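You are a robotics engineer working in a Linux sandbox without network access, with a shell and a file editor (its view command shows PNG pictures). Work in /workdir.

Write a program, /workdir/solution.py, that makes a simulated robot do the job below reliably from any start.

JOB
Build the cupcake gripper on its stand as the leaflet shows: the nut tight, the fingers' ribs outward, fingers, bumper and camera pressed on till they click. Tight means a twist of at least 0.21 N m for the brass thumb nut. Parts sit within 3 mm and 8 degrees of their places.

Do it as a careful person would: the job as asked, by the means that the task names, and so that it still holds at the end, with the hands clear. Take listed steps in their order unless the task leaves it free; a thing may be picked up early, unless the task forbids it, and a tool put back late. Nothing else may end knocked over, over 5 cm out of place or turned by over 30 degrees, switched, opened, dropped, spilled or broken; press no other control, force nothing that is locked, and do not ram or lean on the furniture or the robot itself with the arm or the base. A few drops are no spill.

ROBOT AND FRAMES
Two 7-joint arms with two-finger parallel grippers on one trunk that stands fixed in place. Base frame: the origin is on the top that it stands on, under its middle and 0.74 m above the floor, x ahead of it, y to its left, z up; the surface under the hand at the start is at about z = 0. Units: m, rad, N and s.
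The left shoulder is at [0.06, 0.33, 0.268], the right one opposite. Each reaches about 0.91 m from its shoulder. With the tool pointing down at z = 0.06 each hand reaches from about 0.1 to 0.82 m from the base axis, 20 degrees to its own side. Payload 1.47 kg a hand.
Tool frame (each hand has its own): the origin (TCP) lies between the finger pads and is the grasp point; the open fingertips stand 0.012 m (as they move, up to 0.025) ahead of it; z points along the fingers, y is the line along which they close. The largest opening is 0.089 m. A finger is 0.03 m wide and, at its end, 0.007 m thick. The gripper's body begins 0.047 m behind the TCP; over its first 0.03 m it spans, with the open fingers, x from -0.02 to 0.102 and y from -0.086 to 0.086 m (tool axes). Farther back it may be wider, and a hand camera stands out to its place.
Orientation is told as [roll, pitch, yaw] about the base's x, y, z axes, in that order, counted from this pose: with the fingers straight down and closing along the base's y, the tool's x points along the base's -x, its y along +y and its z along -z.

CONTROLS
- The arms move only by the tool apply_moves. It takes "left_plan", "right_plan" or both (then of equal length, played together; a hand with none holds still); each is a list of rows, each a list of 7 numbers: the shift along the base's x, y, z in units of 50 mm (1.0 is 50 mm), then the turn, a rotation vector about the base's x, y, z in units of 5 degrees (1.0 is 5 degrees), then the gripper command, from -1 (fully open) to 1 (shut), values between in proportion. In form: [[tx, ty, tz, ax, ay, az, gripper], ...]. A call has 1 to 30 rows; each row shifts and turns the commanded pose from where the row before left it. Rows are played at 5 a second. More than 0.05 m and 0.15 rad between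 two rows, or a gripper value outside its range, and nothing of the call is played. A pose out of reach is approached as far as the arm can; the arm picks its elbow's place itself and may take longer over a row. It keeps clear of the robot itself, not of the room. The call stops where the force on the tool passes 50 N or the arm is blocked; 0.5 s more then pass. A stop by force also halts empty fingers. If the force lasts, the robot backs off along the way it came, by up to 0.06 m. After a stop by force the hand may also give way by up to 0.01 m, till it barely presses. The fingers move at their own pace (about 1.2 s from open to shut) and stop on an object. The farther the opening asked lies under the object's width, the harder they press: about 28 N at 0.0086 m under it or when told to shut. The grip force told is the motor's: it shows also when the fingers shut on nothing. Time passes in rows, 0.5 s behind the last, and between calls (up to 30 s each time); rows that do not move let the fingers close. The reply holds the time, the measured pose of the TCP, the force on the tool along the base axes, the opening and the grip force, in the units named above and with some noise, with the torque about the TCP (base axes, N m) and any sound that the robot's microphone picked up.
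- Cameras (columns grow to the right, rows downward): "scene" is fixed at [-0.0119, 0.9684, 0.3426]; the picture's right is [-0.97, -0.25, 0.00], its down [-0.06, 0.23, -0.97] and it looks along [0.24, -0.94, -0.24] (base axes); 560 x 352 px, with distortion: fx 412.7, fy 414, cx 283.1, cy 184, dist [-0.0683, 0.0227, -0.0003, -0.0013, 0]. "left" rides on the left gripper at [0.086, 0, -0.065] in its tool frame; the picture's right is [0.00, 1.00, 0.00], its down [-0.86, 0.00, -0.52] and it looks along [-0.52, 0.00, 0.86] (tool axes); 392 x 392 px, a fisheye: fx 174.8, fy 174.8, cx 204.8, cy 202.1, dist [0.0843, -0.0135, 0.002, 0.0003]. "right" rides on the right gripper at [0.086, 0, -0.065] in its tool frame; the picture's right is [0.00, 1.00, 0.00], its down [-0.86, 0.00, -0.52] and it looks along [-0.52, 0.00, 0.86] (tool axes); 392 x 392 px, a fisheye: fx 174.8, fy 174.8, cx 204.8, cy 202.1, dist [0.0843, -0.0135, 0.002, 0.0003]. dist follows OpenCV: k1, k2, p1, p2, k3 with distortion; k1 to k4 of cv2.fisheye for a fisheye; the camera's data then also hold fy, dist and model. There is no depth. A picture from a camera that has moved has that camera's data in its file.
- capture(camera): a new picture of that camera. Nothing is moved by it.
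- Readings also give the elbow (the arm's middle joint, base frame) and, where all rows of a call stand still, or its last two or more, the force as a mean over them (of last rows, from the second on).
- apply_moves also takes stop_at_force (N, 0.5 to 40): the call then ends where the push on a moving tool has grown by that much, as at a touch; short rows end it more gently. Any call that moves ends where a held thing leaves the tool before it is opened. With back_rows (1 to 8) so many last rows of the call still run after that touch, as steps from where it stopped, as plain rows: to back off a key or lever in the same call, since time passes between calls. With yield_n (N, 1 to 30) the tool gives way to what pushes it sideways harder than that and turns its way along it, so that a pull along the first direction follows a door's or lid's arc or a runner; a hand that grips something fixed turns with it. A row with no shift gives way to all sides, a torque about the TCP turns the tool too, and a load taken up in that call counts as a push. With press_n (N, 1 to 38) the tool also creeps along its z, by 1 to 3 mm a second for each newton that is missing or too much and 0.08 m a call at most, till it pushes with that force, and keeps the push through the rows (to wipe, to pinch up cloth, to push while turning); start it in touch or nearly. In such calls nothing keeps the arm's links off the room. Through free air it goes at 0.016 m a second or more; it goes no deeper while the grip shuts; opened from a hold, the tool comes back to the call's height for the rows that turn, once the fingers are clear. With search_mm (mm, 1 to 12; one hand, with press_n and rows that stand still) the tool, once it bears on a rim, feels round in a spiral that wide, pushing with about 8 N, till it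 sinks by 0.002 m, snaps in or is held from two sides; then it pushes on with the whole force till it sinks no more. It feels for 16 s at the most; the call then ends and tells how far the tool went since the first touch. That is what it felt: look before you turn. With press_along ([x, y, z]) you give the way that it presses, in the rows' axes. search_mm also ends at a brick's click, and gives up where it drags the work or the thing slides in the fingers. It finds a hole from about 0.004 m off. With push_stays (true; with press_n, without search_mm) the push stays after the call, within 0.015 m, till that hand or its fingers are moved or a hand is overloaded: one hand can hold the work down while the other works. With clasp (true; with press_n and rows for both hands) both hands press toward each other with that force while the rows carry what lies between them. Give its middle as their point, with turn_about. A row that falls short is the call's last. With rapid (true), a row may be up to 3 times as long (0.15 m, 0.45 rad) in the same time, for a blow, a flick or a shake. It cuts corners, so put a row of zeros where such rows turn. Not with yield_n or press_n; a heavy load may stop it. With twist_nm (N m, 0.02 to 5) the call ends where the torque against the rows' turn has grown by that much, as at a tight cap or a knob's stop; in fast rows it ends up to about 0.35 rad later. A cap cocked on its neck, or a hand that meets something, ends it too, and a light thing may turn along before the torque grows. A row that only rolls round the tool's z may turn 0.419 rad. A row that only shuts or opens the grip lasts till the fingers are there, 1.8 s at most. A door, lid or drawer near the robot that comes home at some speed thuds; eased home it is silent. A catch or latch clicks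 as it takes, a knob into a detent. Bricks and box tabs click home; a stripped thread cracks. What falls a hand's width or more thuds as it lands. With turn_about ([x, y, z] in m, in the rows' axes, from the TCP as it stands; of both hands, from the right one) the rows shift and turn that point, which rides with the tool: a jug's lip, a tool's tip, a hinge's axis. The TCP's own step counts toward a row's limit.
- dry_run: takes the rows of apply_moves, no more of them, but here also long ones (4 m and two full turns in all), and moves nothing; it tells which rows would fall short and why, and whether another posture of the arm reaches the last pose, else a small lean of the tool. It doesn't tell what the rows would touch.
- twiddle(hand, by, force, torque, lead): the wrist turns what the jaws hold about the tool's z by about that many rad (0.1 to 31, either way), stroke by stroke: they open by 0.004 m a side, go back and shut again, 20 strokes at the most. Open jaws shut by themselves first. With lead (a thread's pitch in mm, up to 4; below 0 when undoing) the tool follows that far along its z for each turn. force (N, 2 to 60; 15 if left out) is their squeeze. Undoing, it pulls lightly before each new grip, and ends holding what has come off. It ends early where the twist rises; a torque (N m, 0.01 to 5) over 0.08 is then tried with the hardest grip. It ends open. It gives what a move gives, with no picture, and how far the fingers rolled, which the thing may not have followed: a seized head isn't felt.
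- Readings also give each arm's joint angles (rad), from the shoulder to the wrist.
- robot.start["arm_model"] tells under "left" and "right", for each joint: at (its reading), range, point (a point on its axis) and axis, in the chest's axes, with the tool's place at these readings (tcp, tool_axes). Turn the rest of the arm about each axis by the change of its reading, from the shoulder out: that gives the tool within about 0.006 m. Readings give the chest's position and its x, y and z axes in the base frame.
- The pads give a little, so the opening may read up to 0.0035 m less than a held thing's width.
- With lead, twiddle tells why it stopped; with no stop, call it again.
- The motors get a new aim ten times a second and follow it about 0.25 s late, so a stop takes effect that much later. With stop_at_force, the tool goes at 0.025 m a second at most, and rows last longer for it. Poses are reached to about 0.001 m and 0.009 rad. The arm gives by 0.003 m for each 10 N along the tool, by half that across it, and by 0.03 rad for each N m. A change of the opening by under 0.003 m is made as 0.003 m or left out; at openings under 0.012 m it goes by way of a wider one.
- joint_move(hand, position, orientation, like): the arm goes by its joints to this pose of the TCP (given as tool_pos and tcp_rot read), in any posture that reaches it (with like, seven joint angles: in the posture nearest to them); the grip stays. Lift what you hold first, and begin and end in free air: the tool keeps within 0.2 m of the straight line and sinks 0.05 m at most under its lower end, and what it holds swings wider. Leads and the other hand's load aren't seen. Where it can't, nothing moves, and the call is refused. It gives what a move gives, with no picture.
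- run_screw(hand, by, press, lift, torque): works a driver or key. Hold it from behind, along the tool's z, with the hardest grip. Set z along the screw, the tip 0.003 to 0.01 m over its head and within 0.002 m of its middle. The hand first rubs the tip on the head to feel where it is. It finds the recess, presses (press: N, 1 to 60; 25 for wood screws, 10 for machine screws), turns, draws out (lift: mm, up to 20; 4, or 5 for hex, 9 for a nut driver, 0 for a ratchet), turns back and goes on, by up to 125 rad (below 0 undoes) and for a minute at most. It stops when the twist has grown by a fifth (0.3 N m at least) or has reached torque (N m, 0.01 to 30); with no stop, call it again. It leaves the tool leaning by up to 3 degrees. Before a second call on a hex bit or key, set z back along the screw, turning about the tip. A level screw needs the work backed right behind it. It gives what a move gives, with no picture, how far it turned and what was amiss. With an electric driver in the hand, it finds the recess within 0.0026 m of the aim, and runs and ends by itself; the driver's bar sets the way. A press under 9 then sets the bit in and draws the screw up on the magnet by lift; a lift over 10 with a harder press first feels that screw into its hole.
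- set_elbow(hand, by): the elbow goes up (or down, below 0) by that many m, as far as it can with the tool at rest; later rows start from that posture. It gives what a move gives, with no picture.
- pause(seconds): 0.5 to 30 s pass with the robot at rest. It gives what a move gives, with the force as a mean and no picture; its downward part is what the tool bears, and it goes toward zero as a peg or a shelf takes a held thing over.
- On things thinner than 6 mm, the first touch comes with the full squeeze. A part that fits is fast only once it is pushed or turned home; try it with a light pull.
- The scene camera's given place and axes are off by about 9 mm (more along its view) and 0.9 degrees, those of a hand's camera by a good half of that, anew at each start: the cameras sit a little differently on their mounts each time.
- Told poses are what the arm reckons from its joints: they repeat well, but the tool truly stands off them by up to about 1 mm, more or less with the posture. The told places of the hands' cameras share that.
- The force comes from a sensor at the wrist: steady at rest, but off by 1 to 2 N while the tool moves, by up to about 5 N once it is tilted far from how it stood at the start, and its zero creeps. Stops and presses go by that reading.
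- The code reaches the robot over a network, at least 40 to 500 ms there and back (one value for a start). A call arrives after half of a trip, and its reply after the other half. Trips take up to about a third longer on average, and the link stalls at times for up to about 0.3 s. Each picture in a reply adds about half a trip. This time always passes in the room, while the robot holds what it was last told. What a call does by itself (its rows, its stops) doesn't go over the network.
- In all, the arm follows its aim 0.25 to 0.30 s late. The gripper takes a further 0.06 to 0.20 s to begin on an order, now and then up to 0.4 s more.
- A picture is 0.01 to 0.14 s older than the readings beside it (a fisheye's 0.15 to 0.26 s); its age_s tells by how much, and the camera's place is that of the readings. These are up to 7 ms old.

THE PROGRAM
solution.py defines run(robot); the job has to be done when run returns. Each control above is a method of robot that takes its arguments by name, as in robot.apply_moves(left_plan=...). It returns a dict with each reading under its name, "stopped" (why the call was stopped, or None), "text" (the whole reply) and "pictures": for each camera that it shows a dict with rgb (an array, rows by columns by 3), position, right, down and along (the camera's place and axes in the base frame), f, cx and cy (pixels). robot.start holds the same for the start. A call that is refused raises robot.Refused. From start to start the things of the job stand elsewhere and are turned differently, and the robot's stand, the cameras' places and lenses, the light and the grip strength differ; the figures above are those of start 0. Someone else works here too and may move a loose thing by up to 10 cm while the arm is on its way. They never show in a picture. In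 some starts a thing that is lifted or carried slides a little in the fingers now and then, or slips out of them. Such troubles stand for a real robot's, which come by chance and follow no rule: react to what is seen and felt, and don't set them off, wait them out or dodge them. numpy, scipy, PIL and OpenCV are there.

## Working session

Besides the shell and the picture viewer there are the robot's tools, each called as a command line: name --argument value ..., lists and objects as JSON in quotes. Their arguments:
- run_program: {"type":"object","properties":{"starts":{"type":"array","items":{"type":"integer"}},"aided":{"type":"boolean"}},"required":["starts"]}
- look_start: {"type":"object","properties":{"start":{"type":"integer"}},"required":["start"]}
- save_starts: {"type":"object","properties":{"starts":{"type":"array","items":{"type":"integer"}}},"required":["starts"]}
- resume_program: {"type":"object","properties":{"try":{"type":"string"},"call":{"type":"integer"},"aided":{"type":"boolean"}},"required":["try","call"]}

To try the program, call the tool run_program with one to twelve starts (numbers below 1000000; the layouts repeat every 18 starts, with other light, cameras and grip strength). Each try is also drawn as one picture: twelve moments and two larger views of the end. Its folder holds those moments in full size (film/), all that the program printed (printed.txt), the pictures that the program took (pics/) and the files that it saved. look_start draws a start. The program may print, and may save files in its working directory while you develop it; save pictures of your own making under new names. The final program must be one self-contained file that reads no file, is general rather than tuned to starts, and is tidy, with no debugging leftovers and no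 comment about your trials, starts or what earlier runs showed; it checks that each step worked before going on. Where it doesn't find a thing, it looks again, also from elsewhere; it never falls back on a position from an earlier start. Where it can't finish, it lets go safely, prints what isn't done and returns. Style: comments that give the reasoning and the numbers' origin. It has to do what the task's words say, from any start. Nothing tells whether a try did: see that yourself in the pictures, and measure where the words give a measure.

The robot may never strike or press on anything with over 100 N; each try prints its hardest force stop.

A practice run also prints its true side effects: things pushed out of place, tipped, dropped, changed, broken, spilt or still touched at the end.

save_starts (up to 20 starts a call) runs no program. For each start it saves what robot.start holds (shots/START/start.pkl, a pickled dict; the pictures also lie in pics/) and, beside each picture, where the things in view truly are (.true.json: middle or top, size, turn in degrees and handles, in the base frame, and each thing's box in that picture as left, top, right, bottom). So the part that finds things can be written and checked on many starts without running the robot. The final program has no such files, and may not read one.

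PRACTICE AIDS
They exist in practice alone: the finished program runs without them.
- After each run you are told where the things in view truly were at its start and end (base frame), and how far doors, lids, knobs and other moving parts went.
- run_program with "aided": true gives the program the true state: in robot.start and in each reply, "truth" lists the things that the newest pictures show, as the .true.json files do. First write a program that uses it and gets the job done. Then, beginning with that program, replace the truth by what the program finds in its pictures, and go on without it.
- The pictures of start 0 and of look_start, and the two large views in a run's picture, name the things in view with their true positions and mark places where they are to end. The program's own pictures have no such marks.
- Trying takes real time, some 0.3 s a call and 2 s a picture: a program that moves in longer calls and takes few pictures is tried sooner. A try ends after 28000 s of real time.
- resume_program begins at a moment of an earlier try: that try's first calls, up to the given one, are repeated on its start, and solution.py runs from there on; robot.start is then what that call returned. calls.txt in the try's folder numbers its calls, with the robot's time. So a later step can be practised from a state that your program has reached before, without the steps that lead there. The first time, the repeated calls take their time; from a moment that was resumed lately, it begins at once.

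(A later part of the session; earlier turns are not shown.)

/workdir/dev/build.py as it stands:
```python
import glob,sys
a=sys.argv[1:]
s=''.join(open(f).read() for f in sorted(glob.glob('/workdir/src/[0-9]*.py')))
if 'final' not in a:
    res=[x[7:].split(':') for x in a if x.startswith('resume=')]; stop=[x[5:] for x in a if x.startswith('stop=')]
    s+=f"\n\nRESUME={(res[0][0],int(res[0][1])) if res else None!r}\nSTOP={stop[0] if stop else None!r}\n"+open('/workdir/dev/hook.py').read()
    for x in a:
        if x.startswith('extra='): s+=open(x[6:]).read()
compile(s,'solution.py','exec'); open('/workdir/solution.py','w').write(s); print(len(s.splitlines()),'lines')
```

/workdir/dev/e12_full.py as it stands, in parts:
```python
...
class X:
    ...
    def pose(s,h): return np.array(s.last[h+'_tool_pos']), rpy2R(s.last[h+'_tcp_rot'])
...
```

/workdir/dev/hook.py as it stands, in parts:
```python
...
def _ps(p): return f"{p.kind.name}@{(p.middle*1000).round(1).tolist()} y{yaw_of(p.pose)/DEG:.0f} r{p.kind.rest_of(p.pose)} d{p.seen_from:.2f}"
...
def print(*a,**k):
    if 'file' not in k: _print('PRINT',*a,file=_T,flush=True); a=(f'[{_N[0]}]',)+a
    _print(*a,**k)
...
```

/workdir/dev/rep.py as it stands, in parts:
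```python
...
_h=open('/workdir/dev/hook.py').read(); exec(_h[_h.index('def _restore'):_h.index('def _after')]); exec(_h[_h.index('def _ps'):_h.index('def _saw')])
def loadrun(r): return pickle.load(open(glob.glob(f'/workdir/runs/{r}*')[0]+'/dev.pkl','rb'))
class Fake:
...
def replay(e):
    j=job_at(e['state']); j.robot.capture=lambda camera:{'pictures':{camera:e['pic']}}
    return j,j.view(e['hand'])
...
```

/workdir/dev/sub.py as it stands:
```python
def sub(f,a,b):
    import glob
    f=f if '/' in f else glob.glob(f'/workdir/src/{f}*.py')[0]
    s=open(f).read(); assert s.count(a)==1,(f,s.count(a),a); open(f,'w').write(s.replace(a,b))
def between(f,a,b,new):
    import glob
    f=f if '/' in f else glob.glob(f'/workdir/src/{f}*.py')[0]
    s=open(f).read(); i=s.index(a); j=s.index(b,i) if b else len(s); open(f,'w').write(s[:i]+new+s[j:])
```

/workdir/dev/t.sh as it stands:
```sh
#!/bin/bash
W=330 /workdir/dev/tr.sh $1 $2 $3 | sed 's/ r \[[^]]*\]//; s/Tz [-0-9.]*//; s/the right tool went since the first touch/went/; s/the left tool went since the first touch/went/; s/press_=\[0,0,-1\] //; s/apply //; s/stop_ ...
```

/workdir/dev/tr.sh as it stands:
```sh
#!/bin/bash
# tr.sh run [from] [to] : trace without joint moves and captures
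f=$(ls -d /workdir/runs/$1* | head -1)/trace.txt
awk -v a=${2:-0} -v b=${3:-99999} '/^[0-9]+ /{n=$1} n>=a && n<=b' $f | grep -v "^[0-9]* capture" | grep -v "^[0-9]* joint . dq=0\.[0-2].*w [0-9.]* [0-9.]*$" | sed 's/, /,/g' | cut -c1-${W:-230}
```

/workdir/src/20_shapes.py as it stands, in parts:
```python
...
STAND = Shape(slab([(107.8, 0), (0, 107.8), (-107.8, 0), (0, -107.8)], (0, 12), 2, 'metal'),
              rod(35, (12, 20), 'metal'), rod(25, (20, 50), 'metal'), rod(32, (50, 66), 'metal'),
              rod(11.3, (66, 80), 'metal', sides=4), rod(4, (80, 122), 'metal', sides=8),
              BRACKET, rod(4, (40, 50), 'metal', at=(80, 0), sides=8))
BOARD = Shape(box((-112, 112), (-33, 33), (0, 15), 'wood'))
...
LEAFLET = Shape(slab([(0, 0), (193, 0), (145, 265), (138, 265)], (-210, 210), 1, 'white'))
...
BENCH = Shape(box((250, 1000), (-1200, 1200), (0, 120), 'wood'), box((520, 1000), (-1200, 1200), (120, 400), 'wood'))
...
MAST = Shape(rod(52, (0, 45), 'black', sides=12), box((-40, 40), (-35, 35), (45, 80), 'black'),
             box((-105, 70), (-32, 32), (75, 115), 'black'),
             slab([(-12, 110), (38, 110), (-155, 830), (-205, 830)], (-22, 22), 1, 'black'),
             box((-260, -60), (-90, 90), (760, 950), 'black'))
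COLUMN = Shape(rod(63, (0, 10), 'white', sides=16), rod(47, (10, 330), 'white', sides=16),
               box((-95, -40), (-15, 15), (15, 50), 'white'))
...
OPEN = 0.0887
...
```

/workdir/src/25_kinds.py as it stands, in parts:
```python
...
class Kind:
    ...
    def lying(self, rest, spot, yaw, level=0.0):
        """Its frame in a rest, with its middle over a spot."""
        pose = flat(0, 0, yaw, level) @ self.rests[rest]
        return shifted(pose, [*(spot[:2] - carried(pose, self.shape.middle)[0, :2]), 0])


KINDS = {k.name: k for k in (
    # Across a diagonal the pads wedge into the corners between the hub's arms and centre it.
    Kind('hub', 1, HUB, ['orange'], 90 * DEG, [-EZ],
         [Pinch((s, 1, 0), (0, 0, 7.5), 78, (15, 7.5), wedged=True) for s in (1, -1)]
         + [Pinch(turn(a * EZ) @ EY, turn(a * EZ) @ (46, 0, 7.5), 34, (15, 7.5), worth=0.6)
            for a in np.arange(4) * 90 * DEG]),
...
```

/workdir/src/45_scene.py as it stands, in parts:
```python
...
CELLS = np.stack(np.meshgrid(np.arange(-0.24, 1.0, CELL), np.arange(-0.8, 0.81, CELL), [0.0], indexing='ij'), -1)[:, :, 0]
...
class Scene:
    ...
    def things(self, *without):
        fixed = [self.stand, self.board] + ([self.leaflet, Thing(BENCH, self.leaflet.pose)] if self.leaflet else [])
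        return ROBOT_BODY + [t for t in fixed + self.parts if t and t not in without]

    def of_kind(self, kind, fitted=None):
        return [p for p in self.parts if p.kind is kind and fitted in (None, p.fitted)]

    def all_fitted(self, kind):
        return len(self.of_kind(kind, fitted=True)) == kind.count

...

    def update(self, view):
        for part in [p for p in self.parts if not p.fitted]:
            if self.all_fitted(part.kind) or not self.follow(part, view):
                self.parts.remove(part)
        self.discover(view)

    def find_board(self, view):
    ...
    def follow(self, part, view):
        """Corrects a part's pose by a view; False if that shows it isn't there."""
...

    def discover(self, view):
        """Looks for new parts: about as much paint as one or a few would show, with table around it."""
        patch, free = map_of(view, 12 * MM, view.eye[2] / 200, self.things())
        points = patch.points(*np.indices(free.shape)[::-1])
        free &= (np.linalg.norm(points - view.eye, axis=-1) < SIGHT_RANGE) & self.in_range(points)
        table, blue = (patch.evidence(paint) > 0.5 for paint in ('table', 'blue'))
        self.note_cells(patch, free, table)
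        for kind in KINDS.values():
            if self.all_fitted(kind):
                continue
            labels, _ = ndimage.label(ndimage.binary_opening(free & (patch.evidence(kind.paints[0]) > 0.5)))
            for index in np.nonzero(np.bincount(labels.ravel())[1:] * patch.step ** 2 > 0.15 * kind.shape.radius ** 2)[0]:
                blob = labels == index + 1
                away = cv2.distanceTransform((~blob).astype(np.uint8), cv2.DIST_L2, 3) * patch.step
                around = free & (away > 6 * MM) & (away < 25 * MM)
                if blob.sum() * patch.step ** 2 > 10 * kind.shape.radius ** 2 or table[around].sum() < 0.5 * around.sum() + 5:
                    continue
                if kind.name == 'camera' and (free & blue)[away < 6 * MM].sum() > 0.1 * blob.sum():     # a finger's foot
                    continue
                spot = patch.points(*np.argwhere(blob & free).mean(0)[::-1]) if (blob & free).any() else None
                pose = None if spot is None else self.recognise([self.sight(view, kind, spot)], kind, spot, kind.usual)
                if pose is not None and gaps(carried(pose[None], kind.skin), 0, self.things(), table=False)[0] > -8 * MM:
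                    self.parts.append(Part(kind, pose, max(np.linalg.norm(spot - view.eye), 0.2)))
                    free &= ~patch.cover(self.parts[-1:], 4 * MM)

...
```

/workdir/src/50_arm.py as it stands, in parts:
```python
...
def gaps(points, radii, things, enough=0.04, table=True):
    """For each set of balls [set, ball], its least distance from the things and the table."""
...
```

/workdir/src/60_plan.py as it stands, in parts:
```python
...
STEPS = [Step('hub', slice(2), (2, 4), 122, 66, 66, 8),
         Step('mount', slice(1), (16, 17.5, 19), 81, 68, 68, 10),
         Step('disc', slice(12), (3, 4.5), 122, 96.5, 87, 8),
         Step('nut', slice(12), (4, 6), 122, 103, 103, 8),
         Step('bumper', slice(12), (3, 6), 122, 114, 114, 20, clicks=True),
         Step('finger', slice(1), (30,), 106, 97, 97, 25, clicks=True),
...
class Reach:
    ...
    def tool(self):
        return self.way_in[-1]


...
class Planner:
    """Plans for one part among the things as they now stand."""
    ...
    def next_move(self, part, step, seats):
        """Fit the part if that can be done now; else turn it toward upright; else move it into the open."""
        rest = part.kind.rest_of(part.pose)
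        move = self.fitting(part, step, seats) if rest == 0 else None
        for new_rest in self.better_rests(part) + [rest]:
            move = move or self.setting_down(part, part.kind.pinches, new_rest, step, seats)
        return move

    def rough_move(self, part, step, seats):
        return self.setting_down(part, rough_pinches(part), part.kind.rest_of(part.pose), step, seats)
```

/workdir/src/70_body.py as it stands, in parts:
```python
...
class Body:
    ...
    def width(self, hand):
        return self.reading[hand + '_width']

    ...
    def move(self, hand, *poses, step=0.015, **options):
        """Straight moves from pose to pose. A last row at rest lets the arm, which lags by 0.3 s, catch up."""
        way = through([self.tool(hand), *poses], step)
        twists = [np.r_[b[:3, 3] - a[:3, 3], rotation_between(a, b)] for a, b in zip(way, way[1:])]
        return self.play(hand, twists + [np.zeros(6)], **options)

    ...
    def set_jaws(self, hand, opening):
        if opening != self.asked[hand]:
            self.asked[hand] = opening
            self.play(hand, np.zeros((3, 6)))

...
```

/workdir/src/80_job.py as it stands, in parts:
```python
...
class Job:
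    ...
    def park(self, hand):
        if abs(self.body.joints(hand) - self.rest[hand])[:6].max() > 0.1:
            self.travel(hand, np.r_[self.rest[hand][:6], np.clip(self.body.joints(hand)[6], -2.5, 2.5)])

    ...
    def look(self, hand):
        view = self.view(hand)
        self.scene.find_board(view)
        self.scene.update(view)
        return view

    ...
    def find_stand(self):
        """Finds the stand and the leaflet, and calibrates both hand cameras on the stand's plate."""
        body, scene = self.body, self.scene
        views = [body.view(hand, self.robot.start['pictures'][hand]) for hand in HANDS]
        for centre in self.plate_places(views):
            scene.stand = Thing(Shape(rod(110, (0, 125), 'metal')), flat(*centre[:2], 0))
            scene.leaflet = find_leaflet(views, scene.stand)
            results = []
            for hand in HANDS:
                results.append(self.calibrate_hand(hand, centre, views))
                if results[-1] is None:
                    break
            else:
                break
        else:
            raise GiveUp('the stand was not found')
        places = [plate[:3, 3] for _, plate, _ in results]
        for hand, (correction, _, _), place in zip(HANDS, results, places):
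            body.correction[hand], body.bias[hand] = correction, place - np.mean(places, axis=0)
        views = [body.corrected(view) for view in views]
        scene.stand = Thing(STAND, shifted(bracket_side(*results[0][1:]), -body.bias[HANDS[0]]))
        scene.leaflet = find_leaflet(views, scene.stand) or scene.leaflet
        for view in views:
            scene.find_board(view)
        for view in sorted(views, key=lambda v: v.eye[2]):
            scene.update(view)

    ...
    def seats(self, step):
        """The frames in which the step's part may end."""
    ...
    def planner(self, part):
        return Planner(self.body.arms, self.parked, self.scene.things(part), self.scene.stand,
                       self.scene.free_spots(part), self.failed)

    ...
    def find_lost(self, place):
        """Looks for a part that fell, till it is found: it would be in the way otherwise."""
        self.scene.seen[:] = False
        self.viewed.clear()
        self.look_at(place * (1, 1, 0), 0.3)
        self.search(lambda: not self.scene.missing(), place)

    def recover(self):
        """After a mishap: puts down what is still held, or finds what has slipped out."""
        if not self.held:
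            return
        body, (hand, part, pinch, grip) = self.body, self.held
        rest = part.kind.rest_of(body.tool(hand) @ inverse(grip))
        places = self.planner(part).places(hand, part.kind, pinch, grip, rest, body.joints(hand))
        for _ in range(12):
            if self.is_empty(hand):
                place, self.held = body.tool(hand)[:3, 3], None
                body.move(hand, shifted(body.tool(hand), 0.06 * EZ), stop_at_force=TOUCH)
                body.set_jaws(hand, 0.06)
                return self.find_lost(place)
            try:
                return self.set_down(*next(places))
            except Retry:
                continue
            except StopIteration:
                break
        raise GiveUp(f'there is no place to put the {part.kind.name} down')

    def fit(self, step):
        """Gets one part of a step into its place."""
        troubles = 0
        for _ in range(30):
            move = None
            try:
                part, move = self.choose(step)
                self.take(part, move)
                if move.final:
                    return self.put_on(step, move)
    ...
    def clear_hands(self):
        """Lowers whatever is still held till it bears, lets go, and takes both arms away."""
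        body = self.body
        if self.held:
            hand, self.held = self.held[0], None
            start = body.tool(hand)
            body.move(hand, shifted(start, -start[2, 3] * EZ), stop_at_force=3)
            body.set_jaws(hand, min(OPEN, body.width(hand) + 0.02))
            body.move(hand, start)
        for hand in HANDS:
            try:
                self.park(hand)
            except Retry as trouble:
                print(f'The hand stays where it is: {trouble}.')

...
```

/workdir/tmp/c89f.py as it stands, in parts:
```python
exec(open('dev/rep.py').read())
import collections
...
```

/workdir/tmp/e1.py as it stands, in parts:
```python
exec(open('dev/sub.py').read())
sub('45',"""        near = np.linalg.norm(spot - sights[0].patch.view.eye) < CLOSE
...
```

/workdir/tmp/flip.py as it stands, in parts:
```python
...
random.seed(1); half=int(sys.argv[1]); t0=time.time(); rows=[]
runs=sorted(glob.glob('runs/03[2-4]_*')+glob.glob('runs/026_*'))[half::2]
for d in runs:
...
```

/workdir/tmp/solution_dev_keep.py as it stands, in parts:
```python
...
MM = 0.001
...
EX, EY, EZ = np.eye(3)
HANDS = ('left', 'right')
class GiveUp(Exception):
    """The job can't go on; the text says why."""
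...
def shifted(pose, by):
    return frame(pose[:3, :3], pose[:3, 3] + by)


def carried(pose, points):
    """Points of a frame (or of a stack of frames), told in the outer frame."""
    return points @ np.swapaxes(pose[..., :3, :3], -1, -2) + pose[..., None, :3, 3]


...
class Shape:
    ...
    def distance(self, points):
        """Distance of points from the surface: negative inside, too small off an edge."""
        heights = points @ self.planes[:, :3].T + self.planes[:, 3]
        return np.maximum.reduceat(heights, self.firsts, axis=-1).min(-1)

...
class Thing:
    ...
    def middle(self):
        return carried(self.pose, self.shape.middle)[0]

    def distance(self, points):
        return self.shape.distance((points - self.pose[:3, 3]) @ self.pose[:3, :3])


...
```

```bash
cd /workdir && export OMP_NUM_THREADS=1 && cat > tmp/simdrop.py <<'E'
exec(open('dev/rep.py').read())
import os,random,collections
half=int(sys.argv[1]); rng=np.random.default_rng(half+int(sys.argv[2])); t0=time.time()
runs=sorted(glob.glob('runs/03[2-4]_*'))[half::2]; rng.shuffle(runs)
SC=[58,1,45,2,1,239,18,65,39,20,6,41,69,93,11,234,2,2,68,18,4,19,104,77,48,84,30,89,72,59,122,17,168,255,48,163]
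C=collections.Counter(); keep=[]
while time.time()-t0<540:
  for d in runs:
    if time.time()-t0>540: break
    D=pickle.load(open(d+'/dev.pkl','rb'))
    es=[e for e in D['log'] if e['state']['stand'] is not None and not e['state']['held'] and e['n']>60]
    for _ in range(3):
        e=es[rng.integers(len(es))]; j,v=replay(e); j.failed.clear()
        st=next((s for s in STEPS if not j.scene.all_fitted(s.kind)),None)
        if st is None: continue
        ps=j.scene.of_kind(st.kind,fitted=False)
        if not ps or st.kind.name in('hub','disc'): continue
        p=ps[rng.integers(len(ps))]; k=p.kind; S=j.scene.stand.pose[:3,3]
        at=p.middle+(S-p.middle)*rng.uniform(0,0.6); a=rng.uniform(0,6.283); r=rng.choice([s for s in SC if s>10])*MM*rng.uniform(0.8,1.2)
        dirn=np.array([np.cos(a),np.sin(a),0]); rest=rng.choice({'mount':[0,1,3,1,3,6,7,2,4,5],'finger':[1,2,3,4],'camera':[1,1,1,0,2],'nut':[0,0,1],'bumper':[0,0,1]}[k.name]); yaw=rng.uniform(0,6.283)
        others=j.scene.things(p); pose=None
        for rr in np.r_[np.arange(r,-0.2,-0.003)]:
            P=k.lying(rest,at+rr*dirn,yaw)
            if gaps(carried(P[None],k.skin),0,others,table=False)[0]>0: pose=P; break
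        if pose is None: continue
        p.pose=pose; c=np.abs(CELLS-p.middle*(1,1,0)).max(-1)<0.03
        t=time.time(); m=j.planner(p).next_move(p,st,j.seats(st)); res='normal'
        if not m: res='rough' if j.planner(p).rough_move(p,st,j.seats(st)) else 'none'
        C[k.name,res]+=1
        if res!='normal':
            near=min(others,key=lambda t:t.distance(p.middle[None])[0]); nm=[n for n,s in dict(STAND=STAND,BOARD=BOARD,LEAFLET=LEAFLET,BENCH=BENCH,MAST=MAST,COLUMN=COLUMN).items() if near.shape is s] or [near.kind.name]
            print(d[5:],e['n'],res,_ps(p),nm,'%.0f'%(near.distance(carried(p.pose,k.skin)).min()/MM),'stand %.0f'%(np.linalg.norm((p.middle-S)[:2])/MM),'%.0fs'%(time.time()-t),flush=True)
            keep.append((d,e['n'],k.name,pose,res))
print(sorted(C.items())); pickle.dump(keep,open(f'tmp/simdrop{half}_{sys.argv[2]}.pkl','wb'))
E
python3 tmp/simdrop.py 0 10 > tmp/f0.txt 2>&1 & python3 tmp/simdrop.py 1 10 > tmp/f1.txt 2>&1; wait; cat tmp/f0.txt tmp/f1.txt
```

```text
034_start79 176 rough mount@[876.1, -115.5, 11.8] y-117 r3 d1.00 ['LEAFLET'] 70 stand 314 21s
032_start71 190 none nut@[666.2, 345.5, 8.0] y132 r0 d0.54 ['LEAFLET'] 2 stand 438 4s
032_start61 693 rough mount@[664.2, -29.8, 11.7] y57 r1 d1.00 ['STAND'] 1 stand 95 5s
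034_start89 146 none mount@[141.2, 326.5, 16.5] y71 r4 d0.27 ['COLUMN'] 5 stand 254 6s
034_start89 124 rough mount@[-6.8, 246.8, 11.8] y-34 r3 d0.47 ['COLUMN'] 25 stand 323 51s
034_start79 204 rough mount@[788.5, -194.2, 11.8] y-134 r1 d1.00 ['LEAFLET'] 0 stand 266 3s
033_start82 159 rough mount@[706.5, 2.3, 16.5] y-3 r4 d0.27 ['BOARD'] 2 stand 143 4s
032_start71 190 none nut@[700.0, 337.2, 8.0] y-112 r0 d0.54 ['BENCH'] 0 stand 463 4s
034_start89 73 none mount@[140.0, 316.9, 20.1] y-113 r2 d0.39 ['COLUMN'] 5 stand 247 6s
034_start79 172 rough mount@[844.6, 3.9, 19.0] y-113 r5 d0.33 ['BOARD'] 1 stand 278 8s
033_start82 117 none mount@[1015.2, -137.3, 20.1] y-174 r2 d0.21 ['BOARD'] 141 stand 456 18s
034_start91 88 rough mount@[203.2, 118.0, 20.1] y-115 r2 d0.33 ['BOARD'] 0 stand 240 2s
034_start79 213 rough mount@[905.4, -142.7, 11.8] y63 r1 d1.00 ['LEAFLET'] 56 stand 350 19s
034_start79 213 rough mount@[905.4, -96.0, 11.7] y91 r3 d1.00 ['LEAFLET'] 84 stand 339 22s
033_start61 121 rough mount@[609.0, 46.7, 20.8] y168 r7 d0.27 ['STAND'] 0 stand 95 2s
034_start85 220 none nut@[292.7, -121.9, 14.6] y52 r1 d0.27 ['STAND'] 1 stand 104 18s
034_start79 219 none mount@[922.4, -311.2, 11.8] y50 r1 d1.00 ['LEAFLET'] 69 stand 443 14s
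034_start79 204 rough mount@[821.4, -173.2, 20.8] y84 r7 d1.00 ['LEAFLET'] 24 stand 283 11s
033_start82 214 none mount@[950.9, 256.4, 11.8] y162 r1 d0.27 ['BOARD'] 154 stand 483 20s
[(('bumper', 'normal'), 11), (('camera', 'normal'), 31), (('finger', 'normal'), 83), (('mount', 'none'), 5), (('mount', 'normal'), 71), (('mount', 'rough'), 11), (('nut', 'none'), 3), (('nut', 'normal'), 6)]
034_start84 121 rough mount@[386.9, 194.6, 16.5] y130 r4 d0.27 ['STAND'] 2 stand 106 2s
032_start72 377 none finger@[62.3, -10.5, 11.2] y-23 r3 d0.21 ['MAST'] 0 stand 289 3s
033_start83 165 rough mount@[-14.4, 68.7, 19.0] y-131 r0 d0.36 ['MAST'] 1 stand 283 18s
033_start81 200 none nut@[326.5, 321.7, 8.0] y29 r0 d0.57 ['LEAFLET'] 2 stand 351 9s
033_start83 125 rough mount@[186.0, -43.2, 16.5] y-45 r4 d0.20 ['STAND'] 1 stand 91 5s
033_start73 112 none mount@[86.9, 266.5, 19.0] y-162 r0 d0.15 ['COLUMN'] 0 stand 430 7s
[(('bumper', 'normal'), 19), (('camera', 'normal'), 28), (('finger', 'none'), 1), (('finger', 'normal'), 126), (('mount', 'none'), 1), (('mount', 'normal'), 57), (('mount', 'rough'), 3), (('nut', 'none'), 1), (('nut', 'normal'), 20)]
```

```bash
cd /workdir && cat > tmp/x_rough.py <<'E'

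_nm = Planner.next_move
_rp = rough_pinches
_rng = np.random.default_rng(5)
def rough_pinches(part):
    ps = _rp(part)
    for p in ps: p.worth = _rng.uniform(0, 1)
    return ps
def _nm2(self, part, step, seats):
    if not part.handled and part.kind.name not in ('hub', 'disc'):
        m = self.rough_move(part, step, seats)
        if m:
            m.pinch.rough = True
            print('ROUGH', part.kind.name, round(m.pinch.width * 1000))
            return m
    return _nm(self, part, step, seats)
Planner.next_move = _nm2
E
grep -n "pinch" dev/hook.py
```

```text
34:        held=j.held and (j.held[0],j.held[1].kind.name,j.held[1].kind.pinches.index(j.held[2]),j.held[3]),
45:    h=st['held']; j.held=h and (h[0],Part(KINDS[h[1]],np.eye(4),0),KINDS[h[1]].pinches[h[2]],h[3])
81:    _tr(f"CHOSE {_ps(p)} {m.take.hand} pinch{p.kind.pinches.index(m.pinch)} lean{lean:.0f} open{m.take.opening*1000:.0f} cost{m.take.cost:.1f}/{m.leave.cost:.1f} final={m.final} goal{(m.goal[:3,3]*1000).round(1).tolist()} cpu{time.process_time()-_T0:.0f}")
```

```bash
cd /workdir && python3 - <<'E'
s=open('dev/hook.py').read()
s=s.replace("j.held[1].kind.pinches.index(j.held[2])","_pi(j.held[1].kind,j.held[2])").replace("p.kind.pinches.index(m.pinch)","_pi(p.kind,m.pinch)")
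s="def _pi(k,p): return k.pinches.index(p) if p in k.pinches else -1\n"+s
open('dev/hook.py','w').write(s)
E
python3 dev/build.py extra=tmp/x_rough.py && tail -30 solution.py | head -20
```

```text
2363 lines
    if st: _restore(j,st)
Job.__init__=_init
if RESUME: Job.survey=lambda j:None
if STOP:
    def _stop(j,step):
        if step.kind.name==STOP: raise GiveUp('dev stop')
    _before(Job,'fit',_stop)
_run=run
def run(robot):
    try: _run(_Wrap(robot))
    except Exception: print(traceback.format_exc()[-1500:])
    finally:
        print('calls',_N[0],'pics',len(_LOG),'cpu %.0f'%(time.process_time()-_T0)); pickle.dump(dict(log=_LOG,states=_STATES,end=_state(_J[0])),open('dev.pkl','wb'))

_nm = Planner.next_move
_rp = rough_pinches
_rng = np.random.default_rng(5)
def rough_pinches(part):
    ps = _rp(part)
    for p in ps: p.worth = _rng.uniform(0, 1)
```

run_program --starts '[95,96,97]' --aided true

```text
start 95: the program ran to its end; ended at 1684 s after 786 calls; force stops 0; side effects: none; picture: runs/035_start95/film.png
truly, at the start (base frame, m): orange cross hub middle [0.391, 0.173, 0.008], turned -110.0 degrees; white finger mount middle [0.195, 0.255, 0.019], turned 90.0 degrees; white finger mount middle [0.379, 0.344, 0.019], turned -176.0 degrees; white finger mount middle [0.279, 0.402, 0.019], turned 118.0 degrees; white finger mount middle [0.432, -0.152, 0.019], turned -23.0 degrees; red clamp disc middle [0.292, -0.162, 0.005], turned -158.0 degrees; brass thumb nut middle [0.174, -0.251, 0.008], turned -18.0 degrees; green palm bumper middle [0.267, -0.293, 0.009], turned -175.0 degrees; black camera middle [0.256, -0.386, 0.012], turned -140.0 degrees; blue finger middle [0.089, -0.14, 0.011], turned 44.0 degrees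; blue finger middle [0.4, -0.34, 0.011], turned -90.0 degrees; blue finger middle [0.177, -0.05, 0.011], turned -43.0 degrees; blue finger middle [0.412, -0.443, 0.011], turned -103.0 degrees; cupcake gripper leaflet middle [0.599, -0.034, 0.133], turned -89.0 degrees; parts board middle [0.25, 0.205, 0.008], turned -90.0 degrees
truly, at the end (base frame, m): orange cross hub middle [0.34, -0.029, 0.074], turned -90.0 degrees; white finger mount middle [0.341, 0.012, 0.087], turned 90.0 degrees; white finger mount middle [0.299, -0.03, 0.087], turned -180.0 degrees; white finger mount middle [0.341, -0.071, 0.087], turned -90.0 degrees; white finger mount middle [0.382, -0.029, 0.087], turned 1.0 degrees; red clamp disc middle [0.34, -0.03, 0.091], turned -144.0 degrees; green palm bumper middle [0.34, -0.03, 0.123], turned -161.0 degrees; black camera middle [0.284, -0.086, 0.062], turned 35.0 degrees; blue finger middle [0.341, -0.072, 0.136], turned -89.0 degrees; blue finger middle [0.341, 0.013, 0.136], turned 91.0 degrees; blue finger middle [0.383, -0.029, 0.136], turned 0.0 degrees; blue finger middle [0.299, -0.03, 0.136], turned -180.0 degrees
[72] ROUGH mount 50
[131] ROUGH mount 42
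[166] ROUGH mount 44
[200] Trying again: the mount is not where it was.
[200] ROUGH mount 38
[235] ROUGH mount 43
[312] ROUGH nut 29
[359] ROUGH bumper 32
[401] ROUGH finger 28
[483] ROUGH finger 32
[550] ROUGH finger 44
[618] ROUGH finger 28
[682] Trying again: the finger is not where it was.
[702] ROUGH camera 43
[778] The gripper is built.
[783] calls 783 pics 114 cpu 119

start 96: the program ran to its end; ended at 1417 s after 705 calls; force stops 0; side effects: none; picture: runs/035_start96/film.png
truly, at the start (base frame, m): orange cross hub middle [0.317, 0.178, 0.008], turned 91.0 degrees; white finger mount middle [0.382, 0.295, 0.019], turned -121.0 degrees; white finger mount middle [0.201, -0.044, 0.019], turned -112.0 degrees; white finger mount middle [0.191, -0.276, 0.019], turned -40.0 degrees; white finger mount middle [0.089, 0.055, 0.019], turned 19.0 degrees; red clamp disc middle [0.292, -0.296, 0.005], turned 0.0 degrees; brass thumb nut middle [0.27, -0.194, 0.008], turned -84.0 degrees; green palm bumper middle [0.396, 0.01, 0.009], turned 50.0 degrees; black camera middle [0.163, -0.334, 0.012], turned -5.0 degrees; blue finger middle [0.294, 0.01, 0.011], turned 92.0 degrees; blue finger middle [0.084, -0.079, 0.011], turned 140.0 degrees; blue finger middle [0.396, -0.286, 0.011], turned -67.0 degrees; blue finger middle [0.386, -0.398, 0.011], turned -134.0 degrees; cupcake gripper leaflet middle [0.559, -0.08, 0.133], turned -90.0 degrees
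truly, at the end (base frame, m): orange cross hub middle [0.29, -0.08, 0.074], turned 88.0 degrees; white finger mount middle [0.248, -0.079, 0.087], turned 178.0 degrees; white finger mount middle [0.331, -0.081, 0.087], turned -2.0 degrees; white finger mount middle [0.291, -0.038, 0.087], turned 89.0 degrees; white finger mount middle [0.289, -0.122, 0.087], turned -91.0 degrees; red clamp disc middle [0.29, -0.08, 0.091], turned 19.0 degrees; brass thumb nut middle [0.29, -0.08, 0.104], turned -77.0 degrees; green palm bumper middle [0.29, -0.08, 0.123], turned 33.0 degrees; black camera middle [0.163, -0.334, 0.012], turned -5.0 degrees; blue finger middle [0.332, -0.081, 0.136], turned -1.0 degrees; blue finger middle [0.289, -0.123, 0.136], turned -91.0 degrees; blue finger middle [0.291, -0.037, 0.136], turned 89.0 degrees; blue finger middle [0.463, 0.258, 0.011], turned -172.0 degrees
[55] ROUGH mount 31
[103] ROUGH mount 31
[106] Trying again: the left arm stopped on its way: it fell short.
[106] ROUGH mount 26
[108] Trying again: the left arm stopped on its way: it fell short.
[108] ROUGH mount 45
[119] Trying again: the arm fell short.
[129] Trying again: the arm fell short.
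[174] ROUGH mount 25
[222] ROUGH mount 34
[293] ROUGH nut 29
[349] ROUGH bumper 32
[400] ROUGH finger 47
[469] ROUGH finger 49
[494] Trying again: the place for the finger is taken.
[572] ROUGH finger 57
[644] ROUGH finger 45
[657] Trying again: the place for the finger is taken.
[694] Not finished, since there is no place to put the finger down. Left to do: fit 1 x finger, fit 1 x camera.
[703] calls 703 pics 115 cpu 134

start 97: the program ran to its end; ended at 1875 s after 969 calls; force stops 0; side effects: none; picture: runs/035_start97/film.png
truly, at the start (base frame, m): orange cross hub middle [0.731, -0.082, 0.008], turned 177.0 degrees; white finger mount middle [0.874, -0.057, 0.019], turned 133.0 degrees; white finger mount middle [0.664, 0.115, 0.019], turned -169.0 degrees; white finger mount middle [0.616, 0.053, 0.019], turned 16.0 degrees; white finger mount middle [0.588, 0.158, 0.019], turned -153.0 degrees; red clamp disc middle [0.419, 0.008, 0.005], turned 18.0 degrees; brass thumb nut middle [0.36, 0.133, 0.008], turned -32.0 degrees; green palm bumper middle [0.231, 0.116, 0.009], turned 93.0 degrees; black camera middle [0.54, 0.051, 0.012], turned -2.0 degrees; blue finger middle [0.569, -0.139, 0.011], turned -84.0 degrees; blue finger middle [0.493, 0.102, 0.011], turned -119.0 degrees; blue finger middle [0.271, -0.202, 0.011], turned 47.0 degrees; blue finger middle [0.469, -0.123, 0.011], turned -174.0 degrees; cupcake gripper leaflet middle [0.623, -0.301, 0.133], turned 180.0 degrees
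truly, at the end (base frame, m): orange cross hub middle [0.57, -0.04, 0.074], turned 180.0 degrees; white finger mount middle [0.612, -0.04, 0.087], turned 0.0 degrees; white finger mount middle [0.571, 0.002, 0.087], turned 90.0 degrees; white finger mount middle [0.529, -0.04, 0.087], turned -180.0 degrees; red clamp disc middle [0.57, -0.04, 0.091], turned 3.0 degrees; green palm bumper middle [0.57, -0.04, 0.123], turned 77.0 degrees; black camera middle [0.514, 0.016, 0.062], turned 35.0 degrees; blue finger middle [0.571, 0.003, 0.136], turned 90.0 degrees; blue finger middle [0.571, -0.083, 0.136], turned -91.0 degrees; blue finger middle [0.528, -0.04, 0.136], turned 180.0 degrees; blue finger middle [0.613, -0.04, 0.136], turned -1.0 degrees
[88] ROUGH mount 36
[135] ROUGH mount 51
[167] Trying again: the left arm stopped on its way: stopped (left hand): the held thing left the tool; the commanded pose is now the measured one.
[172] ROUGH mount 50
[219] ROUGH mount 51
[262] ROUGH mount 31
[372] ROUGH nut 29
[377] Trying again: the nut is not where it was.
[406] ROUGH nut 29
[414] Trying again: the nut is no longer held as it was.
[420] ROUGH nut 29
[480] ROUGH bumper 32
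[532] ROUGH finger 50
[607] ROUGH finger 59
[685] ROUGH finger 28
[760] Trying again: the finger has slid by 11 mm in the jaws.
[791] ROUGH finger 47
[805] Trying again: the left arm stopped on its way: stopped (left hand): the held thing left the tool; the commanded pose is now the measured one.
[813] ROUGH finger 41
[890] ROUGH camera 46
[963] The gripper is built.
[969] calls 969 pics 129 cpu 148
```

```bash
cd /workdir && dev/t.sh 035_start96 644 705 | cut -c1-200; echo; dev/t.sh 035_start96 485 512 | cut -c1-200;  echo; dev/t.sh 035_start97 400 420 | cut -c1-200
```

```text
INSPECT True finger@[291.8,-37.7,135.5] y88 r0 d0.15 [0.97 0.27]  truth[-0.8,0.7,0.5] yaw89.0 tilt0 hub hub@[290.5,-80.0,73.5] y88 r0 d0.15  truth[-0.5,0.0,0.5] yaw88.0 t
STATE 644 finger
PRINT ROUGH finger 45
CHOSE finger@[385.3,-399.2,11.2] y-135 r2 d0.20 right pinch-1 lean0 open65 cost1.1/2.0 final=False goal[352.0,-321.5,12.3] cpu118
649 r n=3 p [392.6,-401.3,90.6] F [-0.8,-0.3,-0.2]  w 65.1 0.1
    ~ finger@[385.9,-398.6,11.2] y-135 r2 d0.15 by 1.0  truth[0.1,0.6,-0.2] yaw-134.0 tilt92
651 r s5 n=5 d=[0.7,0.0,-48.4] p [393.7,-401.2,42.0] F [-0.9,-0.3,-0.3]  w 65.1 0.0
652 r s5 n=5 d=[-0.4,-0.1,-11.8] p [393.4,-401.4,30.1] F [-0.9,-0.4,-0.1]  w 65.1 0.1
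653 r n=3 p [393.6,-401.3,30.5] F [-0.2,-0.3,0.5]  w 12.7 26.8
654 r n=5 d=[-0.3,0.0,59.7] p [392.7,-401.1,90.0] F [-1.1,-0.4,-0.9]  w 12.7 27.1
    HELD finger@[320.0,-299.1,86.4] y-120 r2 d0.00 tilt92  truth[5.0,1.1,-0.4] yaw-142.0 tilt92
    + new finger@[346.6,-331.6,12.0] y-61 r1 d0.20  truth[-21.6,33.6,74.0] yaw-142.0 tilt92
PRINT Trying again: the place for the finger is taken.
    HELD finger@[339.7,99.2,86.3] y-90 r2 d0.00 tilt92  truth[3.3,2.8,-0.3] yaw-112.0 tilt92
    + new finger@[378.4,85.4,12.0] y-31 r1 d0.20  truth[-35.4,16.6,74.0] yaw-112.0 tilt92
    HELD finger@[339.8,99.3,85.6] y-120 r2 d0.00 tilt92  truth[5.2,0.7,-0.6] yaw-142.0 tilt92
    ~ finger@[367.3,68.1,12.0] y-60 r1 d0.18 by 40.9  truth[-22.3,31.9,73.0] yaw-142.0 tilt92
    HELD finger@[339.7,99.7,85.7] y-150 r2 d0.00 tilt92  truth[4.3,-1.7,-0.7] yaw-172.0 tilt92
    ~ finger@[346.6,59.0,12.0] y-92 r1 d0.18 by 45.2  truth[-2.6,39.0,73.0] yaw-172.0 tilt92
    HELD finger@[339.6,99.4,86.1] y-60 r2 d0.00 tilt92  truth[2.4,4.6,-0.1] yaw-82.0 tilt92
    - lost finger@[346.6,59.0,12.0] y-92 r1 d0.18
    + new finger@[380.6,106.5,12.0] y-2 r1 d0.20  truth[-38.6,-2.5,74.0] yaw-82.0 tilt92
    HELD finger@[359.7,239.3,85.6] y-180 r2 d0.00 tilt92  truth[2.3,-3.3,-0.6] yaw158.0 tilt92
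    - lost finger@[380.6,106.5,12.0] y-2 r1 d0.20
    + new finger@[346.0,200.7,12.0] y-122 r1 d0.20  truth[16.0,35.3,73.0] yaw158.0 tilt92
    HELD finger@[360.2,239.4,86.1] y-90 r2 d0.00 tilt92  truth[3.8,2.6,-0.1] yaw-112.0 tilt92
    - lost finger@[346.0,200.7,12.0] y-122 r1 d0.20
    + new finger@[400.1,225.0,12.0] y-31 r1 d0.20  truth[-36.1,17.0,74.0] yaw-112.0 tilt92
    HELD finger@[360.3,239.3,85.6] y-150 r2 d0.00 tilt92  truth[4.7,-1.3,-0.6] yaw-172.0 tilt92
    ~ finger@[367.7,198.4,12.0] y-92 r1 d0.18 by 83.2  truth[-2.7,39.6,73.0] yaw-172.0 tilt92
    HELD finger@[360.3,239.7,85.7] y-120 r2 d0.00 tilt92  truth[4.7,0.3,0.3] yaw-143.0 tilt92
    HELD finger@[460.0,259.6,86.2] y-180 r2 d0.00 tilt92  truth[2.0,-3.6,-0.2] yaw158.0 tilt92
    - lost finger@[367.7,198.4,12.0] y-92 r1 d0.18
    + new finger@[445.6,220.8,12.0] y-122 r1 d0.20  truth[16.4,35.2,74.0] yaw158.0 tilt92
    HELD finger@[459.9,260.5,86.7] y150 r2 d0.00 tilt92  truth[0.1,-4.5,-0.7] yaw128.0 tilt92
    ~ finger@[427.7,234.4,12.0] y-152 r1 d0.19 by 44.1  truth[32.3,21.6,74.0] yaw128.0 tilt92
    HELD finger@[459.6,260.7,86.6] y120 r2 d0.00 tilt92  truth[-2.6,-3.7,-0.6] yaw98.0 tilt92
    ~ finger@[418.5,254.5,12.0] y178 r1 d0.19 by 43.2  truth[38.5,2.5,74.0] yaw98.0 tilt92
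    HELD finger@[459.8,260.3,87.1] y-150 r2 d0.00 tilt92  truth[4.2,-1.3,-1.1] yaw-172.0 tilt92
    - lost finger@[418.5,254.5,12.0] y178 r1 d0.19
    + new finger@[467.7,219.0,12.0] y-92 r1 d0.20  truth[-3.7,40.0,74.0] yaw-172.0 tilt92
PRINT Not finished,since there is no place to put the finger down. Left to do: fit 1 x finger,fit 1 x camera.
695 r s3 n=9 d=[0.0,0.0,-106.1] p [465.9,255.6,30.6] F [-0.8,0.1,0.1]  w 12.7 26.7 stopped in row 7: FORCE
696 r n=3 p [465.9,255.7,30.6] F [-0.9,-0.2,-0.3]  w 32.5 0.0
697 r n=7 d=[0.3,0.3,75.5] p [466.0,255.6,105.9] F [-0.8,-0.3,-0.5]  w 32.5 0.1
PRINT calls 703 pics 115 cpu 134

485 l s5 n=2 d=[0.0,-0.3,-0.7] p [95.0,-80.9,40.5] F [-0.2,0.5,0.0]  w 56.1 0.2
486 l s5 n=5 d=[-2.0,-1.0,-11.3] p [92.8,-82.8,29.6] F [-0.3,0.5,0.0]  w 56.1 0.0
487 l s5 n=2 d=[0.2,0.9,-0.4] p [93.3,-81.4,28.8] F [-0.1,0.5,-0.1]  w 56.1 0.1
488 l s5 n=2 d=[-0.3,-0.5,0.4] p [93.3,-81.6,29.0] F [-0.1,0.3,-0.1]  w 56.1 0.0
489 l n=3 p [93.3,-81.5,28.9] F [0.0,0.6,-0.1]  w 12.1 27.0
490 l n=6 d=[-0.3,-0.4,60.3] p [92.6,-82.6,89.8] F [-0.2,0.6,-0.4]  w 12.1 26.8
    HELD finger@[339.5,99.9,86.0] y90 r2 d0.00 tilt92  truth[-2.5,-3.9,-0.0] yaw64.0 tilt92
    + new finger@[287.3,127.7,11.2] y55 r2 d0.20  truth[49.7,-31.7,74.8] yaw64.0 tilt92
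PRINT Trying again: the place for the finger is taken.
    HELD finger@[380.4,260.7,86.2] y120 r2 d0.00 tilt92  truth[-0.4,-4.7,-0.2] yaw94.0 tilt92
    - lost finger@[287.3,127.7,11.2] y55 r2 d0.20
    + new finger@[321.2,258.1,11.2] y86 r2 d0.20  truth[58.8,-2.1,74.8] yaw94.0 tilt92
    HELD finger@[379.7,259.4,86.5] y90 r2 d0.00 tilt92  truth[-2.7,-4.4,0.5] yaw64.0 tilt92
    - lost finger@[321.2,258.1,11.2] y86 r2 d0.20
    + new finger@[327.2,287.4,11.2] y54 r2 d0.20  truth[49.8,-32.4,75.8] yaw64.0 tilt92
    HELD finger@[380.2,260.2,86.4] y150 r2 d0.00 tilt92  truth[1.8,-3.2,-0.4] yaw124.0 tilt92
    - lost finger@[327.2,287.4,11.2] y54 r2 d0.20
    + new finger@[329.9,229.1,11.2] y114 r2 d0.20  truth[52.1,27.9,74.8] yaw124.0 tilt92
    HELD finger@[380.1,259.8,86.2] y60 r2 d0.00 tilt92  truth[-4.1,-2.8,-0.2] yaw34.0 tilt92
    ~ finger@[341.6,308.1,7.7] y116 r4 d0.18 by 145.0  truth[34.4,-51.1,78.3] yaw34.0 tilt92
    HELD finger@[479.9,259.8,86.5] y120 r2 d0.00 tilt92  truth[0.1,-3.8,0.5] yaw93.0 tilt92
    - lost finger@[341.6,308.1,7.7] y116 r4 d0.18
    + new finger@[420.8,258.5,11.2] y83 r2 d0.20  truth[59.2,-2.5,75.8] yaw93.0 tilt92
    HELD finger@[480.1,259.5,86.0] y90 r2 d0.00 tilt92  truth[-2.1,-4.5,0.0] yaw63.0 tilt92
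    - lost finger@[420.8,258.5,11.2] y83 r2 d0.20
    + new finger@[428.4,286.3,11.2] y55 r2 d0.20  truth[49.6,-31.3,74.8] yaw63.0 tilt92
    HELD finger@[480.1,260.0,86.3] y150 r2 d0.00 tilt92  truth[1.9,-3.0,0.7] yaw123.0 tilt92
    - lost finger@[428.4,286.3,11.2] y55 r2 d0.20
    + new finger@[429.8,228.5,11.2] y114 r2 d0.20  truth[52.2,28.5,75.8] yaw123.0 tilt92
    HELD finger@[479.9,259.6,86.9] y180 r2 d0.00 tilt92  truth[3.1,-1.6,-0.9] yaw153.0 tilt92

    + new nut@[357.0,134.2,8.0] y0 r0 d0.45  truth[3.0,-1.2,-0.0] yaw-32.0 tilt0
PRINT ROUGH nut 29
CHOSE nut@[363.7,131.1,8.0] y0 r0 d0.21 right pinch-1 lean0 open49 cost0.2/0.8 final=False goal[340.0,-20.0,0.0] cpu77
408 r n=3 p [363.8,129.5,88.4] F [-0.1,0.1,-0.3]  w 49.1 0.0
    ~ bumper@[234.4,116.9,8.5] y0 r0 d0.17 by 1.2  truth[-3.4,-0.9,0.5] yaw93.0 tilt0
    ~ nut@[363.1,131.9,8.0] y0 r0 d0.17 by 1.0  truth[-3.1,1.1,-0.0] yaw-32.0 tilt0
410 r s5 n=5 d=[-1.1,1.4,-48.0] p [362.4,131.0,39.9] F [0.1,0.0,-0.2]  w 48.8 0.0
411 r s5 n=5 d=[0.3,-0.1,-11.5] p [362.8,131.3,29.2] F [-0.1,0.0,-0.1]  w 48.8 0.1
412 r s5 n=2 d=[-0.1,-0.4,-0.8] p [362.7,131.2,28.4] F [0.0,-0.3,-0.2]  w 48.8 0.0
413 r n=3 p [362.7,131.2,28.4] F [-0.1,-0.4,-0.1]  w 28.4 28.3
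414 r n=5 d=[-0.0,-0.3,60.0] p [361.9,130.7,88.1] F [-0.3,-0.1,-0.1]  w 0.0 11.7 stopped in row 5: the held thing left the tool
PRINT Trying again: the nut is no longer held as it was.
415 r s5 n=5 d=[0.0,0.0,60.0] p [362.1,130.3,148.2] F [0.4,0.2,-0.4]  w 0.0 22.2
416 r n=3 p [362.1,130.2,147.9] F [0.2,0.2,-0.3]  w 59.7 0.1
    + new nut@[362.7,136.0,8.0] y0 r0 d0.29  truth[-0.7,0.0,-0.0] yaw-34.0 tilt0
STATE 418 nut
PRINT ROUGH nut 29
CHOSE nut@[362.8,135.1,8.0] y0 r0 d0.21 left pinch-1 lean0 open49 cost0.8/0.7 final=False goal[340.0,-20.0,0.0] cpu79
```

```bash
cd /workdir && export OMP_NUM_THREADS=1 && cat > tmp/e2.py <<'E'
exec(open('dev/sub.py').read())
sub('45','''    def update(self, view):
        for part in [p for p in self.parts if not p.fitted]:
            if self.all_fitted(part.kind) or not self.follow(part, view):
                self.parts.remove(part)
        self.discover(view)
''','''    def update(self, view, in_hand=None):
        """A held part that has turned in the jaws looks like one more on the table, so its kind isn't sought."""
        for part in [p for p in self.parts if not p.fitted]:
            if self.all_fitted(part.kind) or not self.follow(part, view):
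                self.parts.remove(part)
        self.discover(view, [kind for kind in KINDS.values() if kind is not in_hand and not self.all_fitted(kind)])
''')
sub('45',"    def discover(self, view):","    def discover(self, view, kinds):")
sub('45',"""        for kind in KINDS.values():
            if self.all_fitted(kind):
                continue
            labels""","""        for kind in kinds:
            labels""")
sub('80',"""        self.scene.update(view)
        return view""","""        self.scene.update(view, self.held and self.held[1].kind)
        return view""")
sub('80',"""            except StopIteration:
                break
        raise GiveUp(f'there is no place to put the {part.kind.name} down')
""","""            except StopIteration:
                break
        self.lower_load()
        self.find_lost(body.tool(hand)[:3, 3])

    def lower_load(self):
        \"\"\"Lowers the held part where it is till it bears, and lets go.\"\"\"
        body, hand = self.body, self.held[0]
        start, self.held = body.tool(hand), None
        body.move(hand, shifted(start, -start[2, 3] * EZ), stop_at_force=3)
        body.set_jaws(hand, min(OPEN, body.width(hand) + 0.02))
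        body.move(hand, start)
""")
between('80','''        """Lowers whatever is still held till it bears''','''        for hand in HANDS:
            try:
                self.park(hand)''','''        """Lets go of whatever is still held, and takes both arms away."""
        if self.held:
            self.lower_load()
''')
E
cat dev/sub.py; python3 tmp/e2.py; grep -n -A12 "def clear_hands" src/80_job.py; grep -n "update\|discover" dev/hook.py
```

```text
def sub(f,a,b):
    import glob
    f=f if '/' in f else glob.glob(f'/workdir/src/{f}*.py')[0]
    s=open(f).read(); assert s.count(a)==1,(f,s.count(a),a); open(f,'w').write(s.replace(a,b))
def between(f,a,b,new):
    import glob
    f=f if '/' in f else glob.glob(f'/workdir/src/{f}*.py')[0]
    s=open(f).read(); i=s.index(a); j=s.index(b,i) if b else len(s); open(f,'w').write(s[:i]+new+s[j:])
550:    def clear_hands(self):
551-        """Lets go of whatever is still held, and takes both arms away."""
552-        if self.held:
553-            self.lower_load()
554-        for hand in HANDS:
555-            try:
556-                self.park(hand)
557-            except Retry as trouble:
558-                print(f'The hand stays where it is: {trouble}.')
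559-
560-    def left_to_do(self):
561-        counts = {step.kind.name: step.kind.count - len(self.scene.of_kind(step.kind, fitted=True)) for step in STEPS}
562-        return [f'fit {count} x {name}' for name, count in counts.items() if count] + ['tighten the nut'] * (not self.tight)
44:        p=Part(KINDS[n],d['pose'],0); vars(p).update(d); s.parts.append(p)
45:    vars(j.body).update(st['body']); j.body.reading=st['reading']; vars(j).update(st['job'])
70:_old_update=Scene.update
71:def _update(s,v):
72:    was={p:p.pose for p in s.parts}; t=time.process_time(); _old_update(s,v); truth=_J[0].robot.truth
78:    if time.process_time()-t>4: _tr('    update %.1fs'%(time.process_time()-t))
79:Scene.update=_update
97:        st=pickle.load(open(f'/workdir/runs/{RESUME[0]}/dev.pkl','rb'))['states'][RESUME[1]]; robot.start.update(st['start']); _N[0]=RESUME[1]
```

```bash
cd /workdir && sed -i 's/^def _update(s,v):/def _update(s,v,*a):/; s/_old_update(s,v); truth/_old_update(s,v,*a); truth/' dev/hook.py && python3 dev/build.py && cp -r src bak/src_036
```

```text
2349 lines
```

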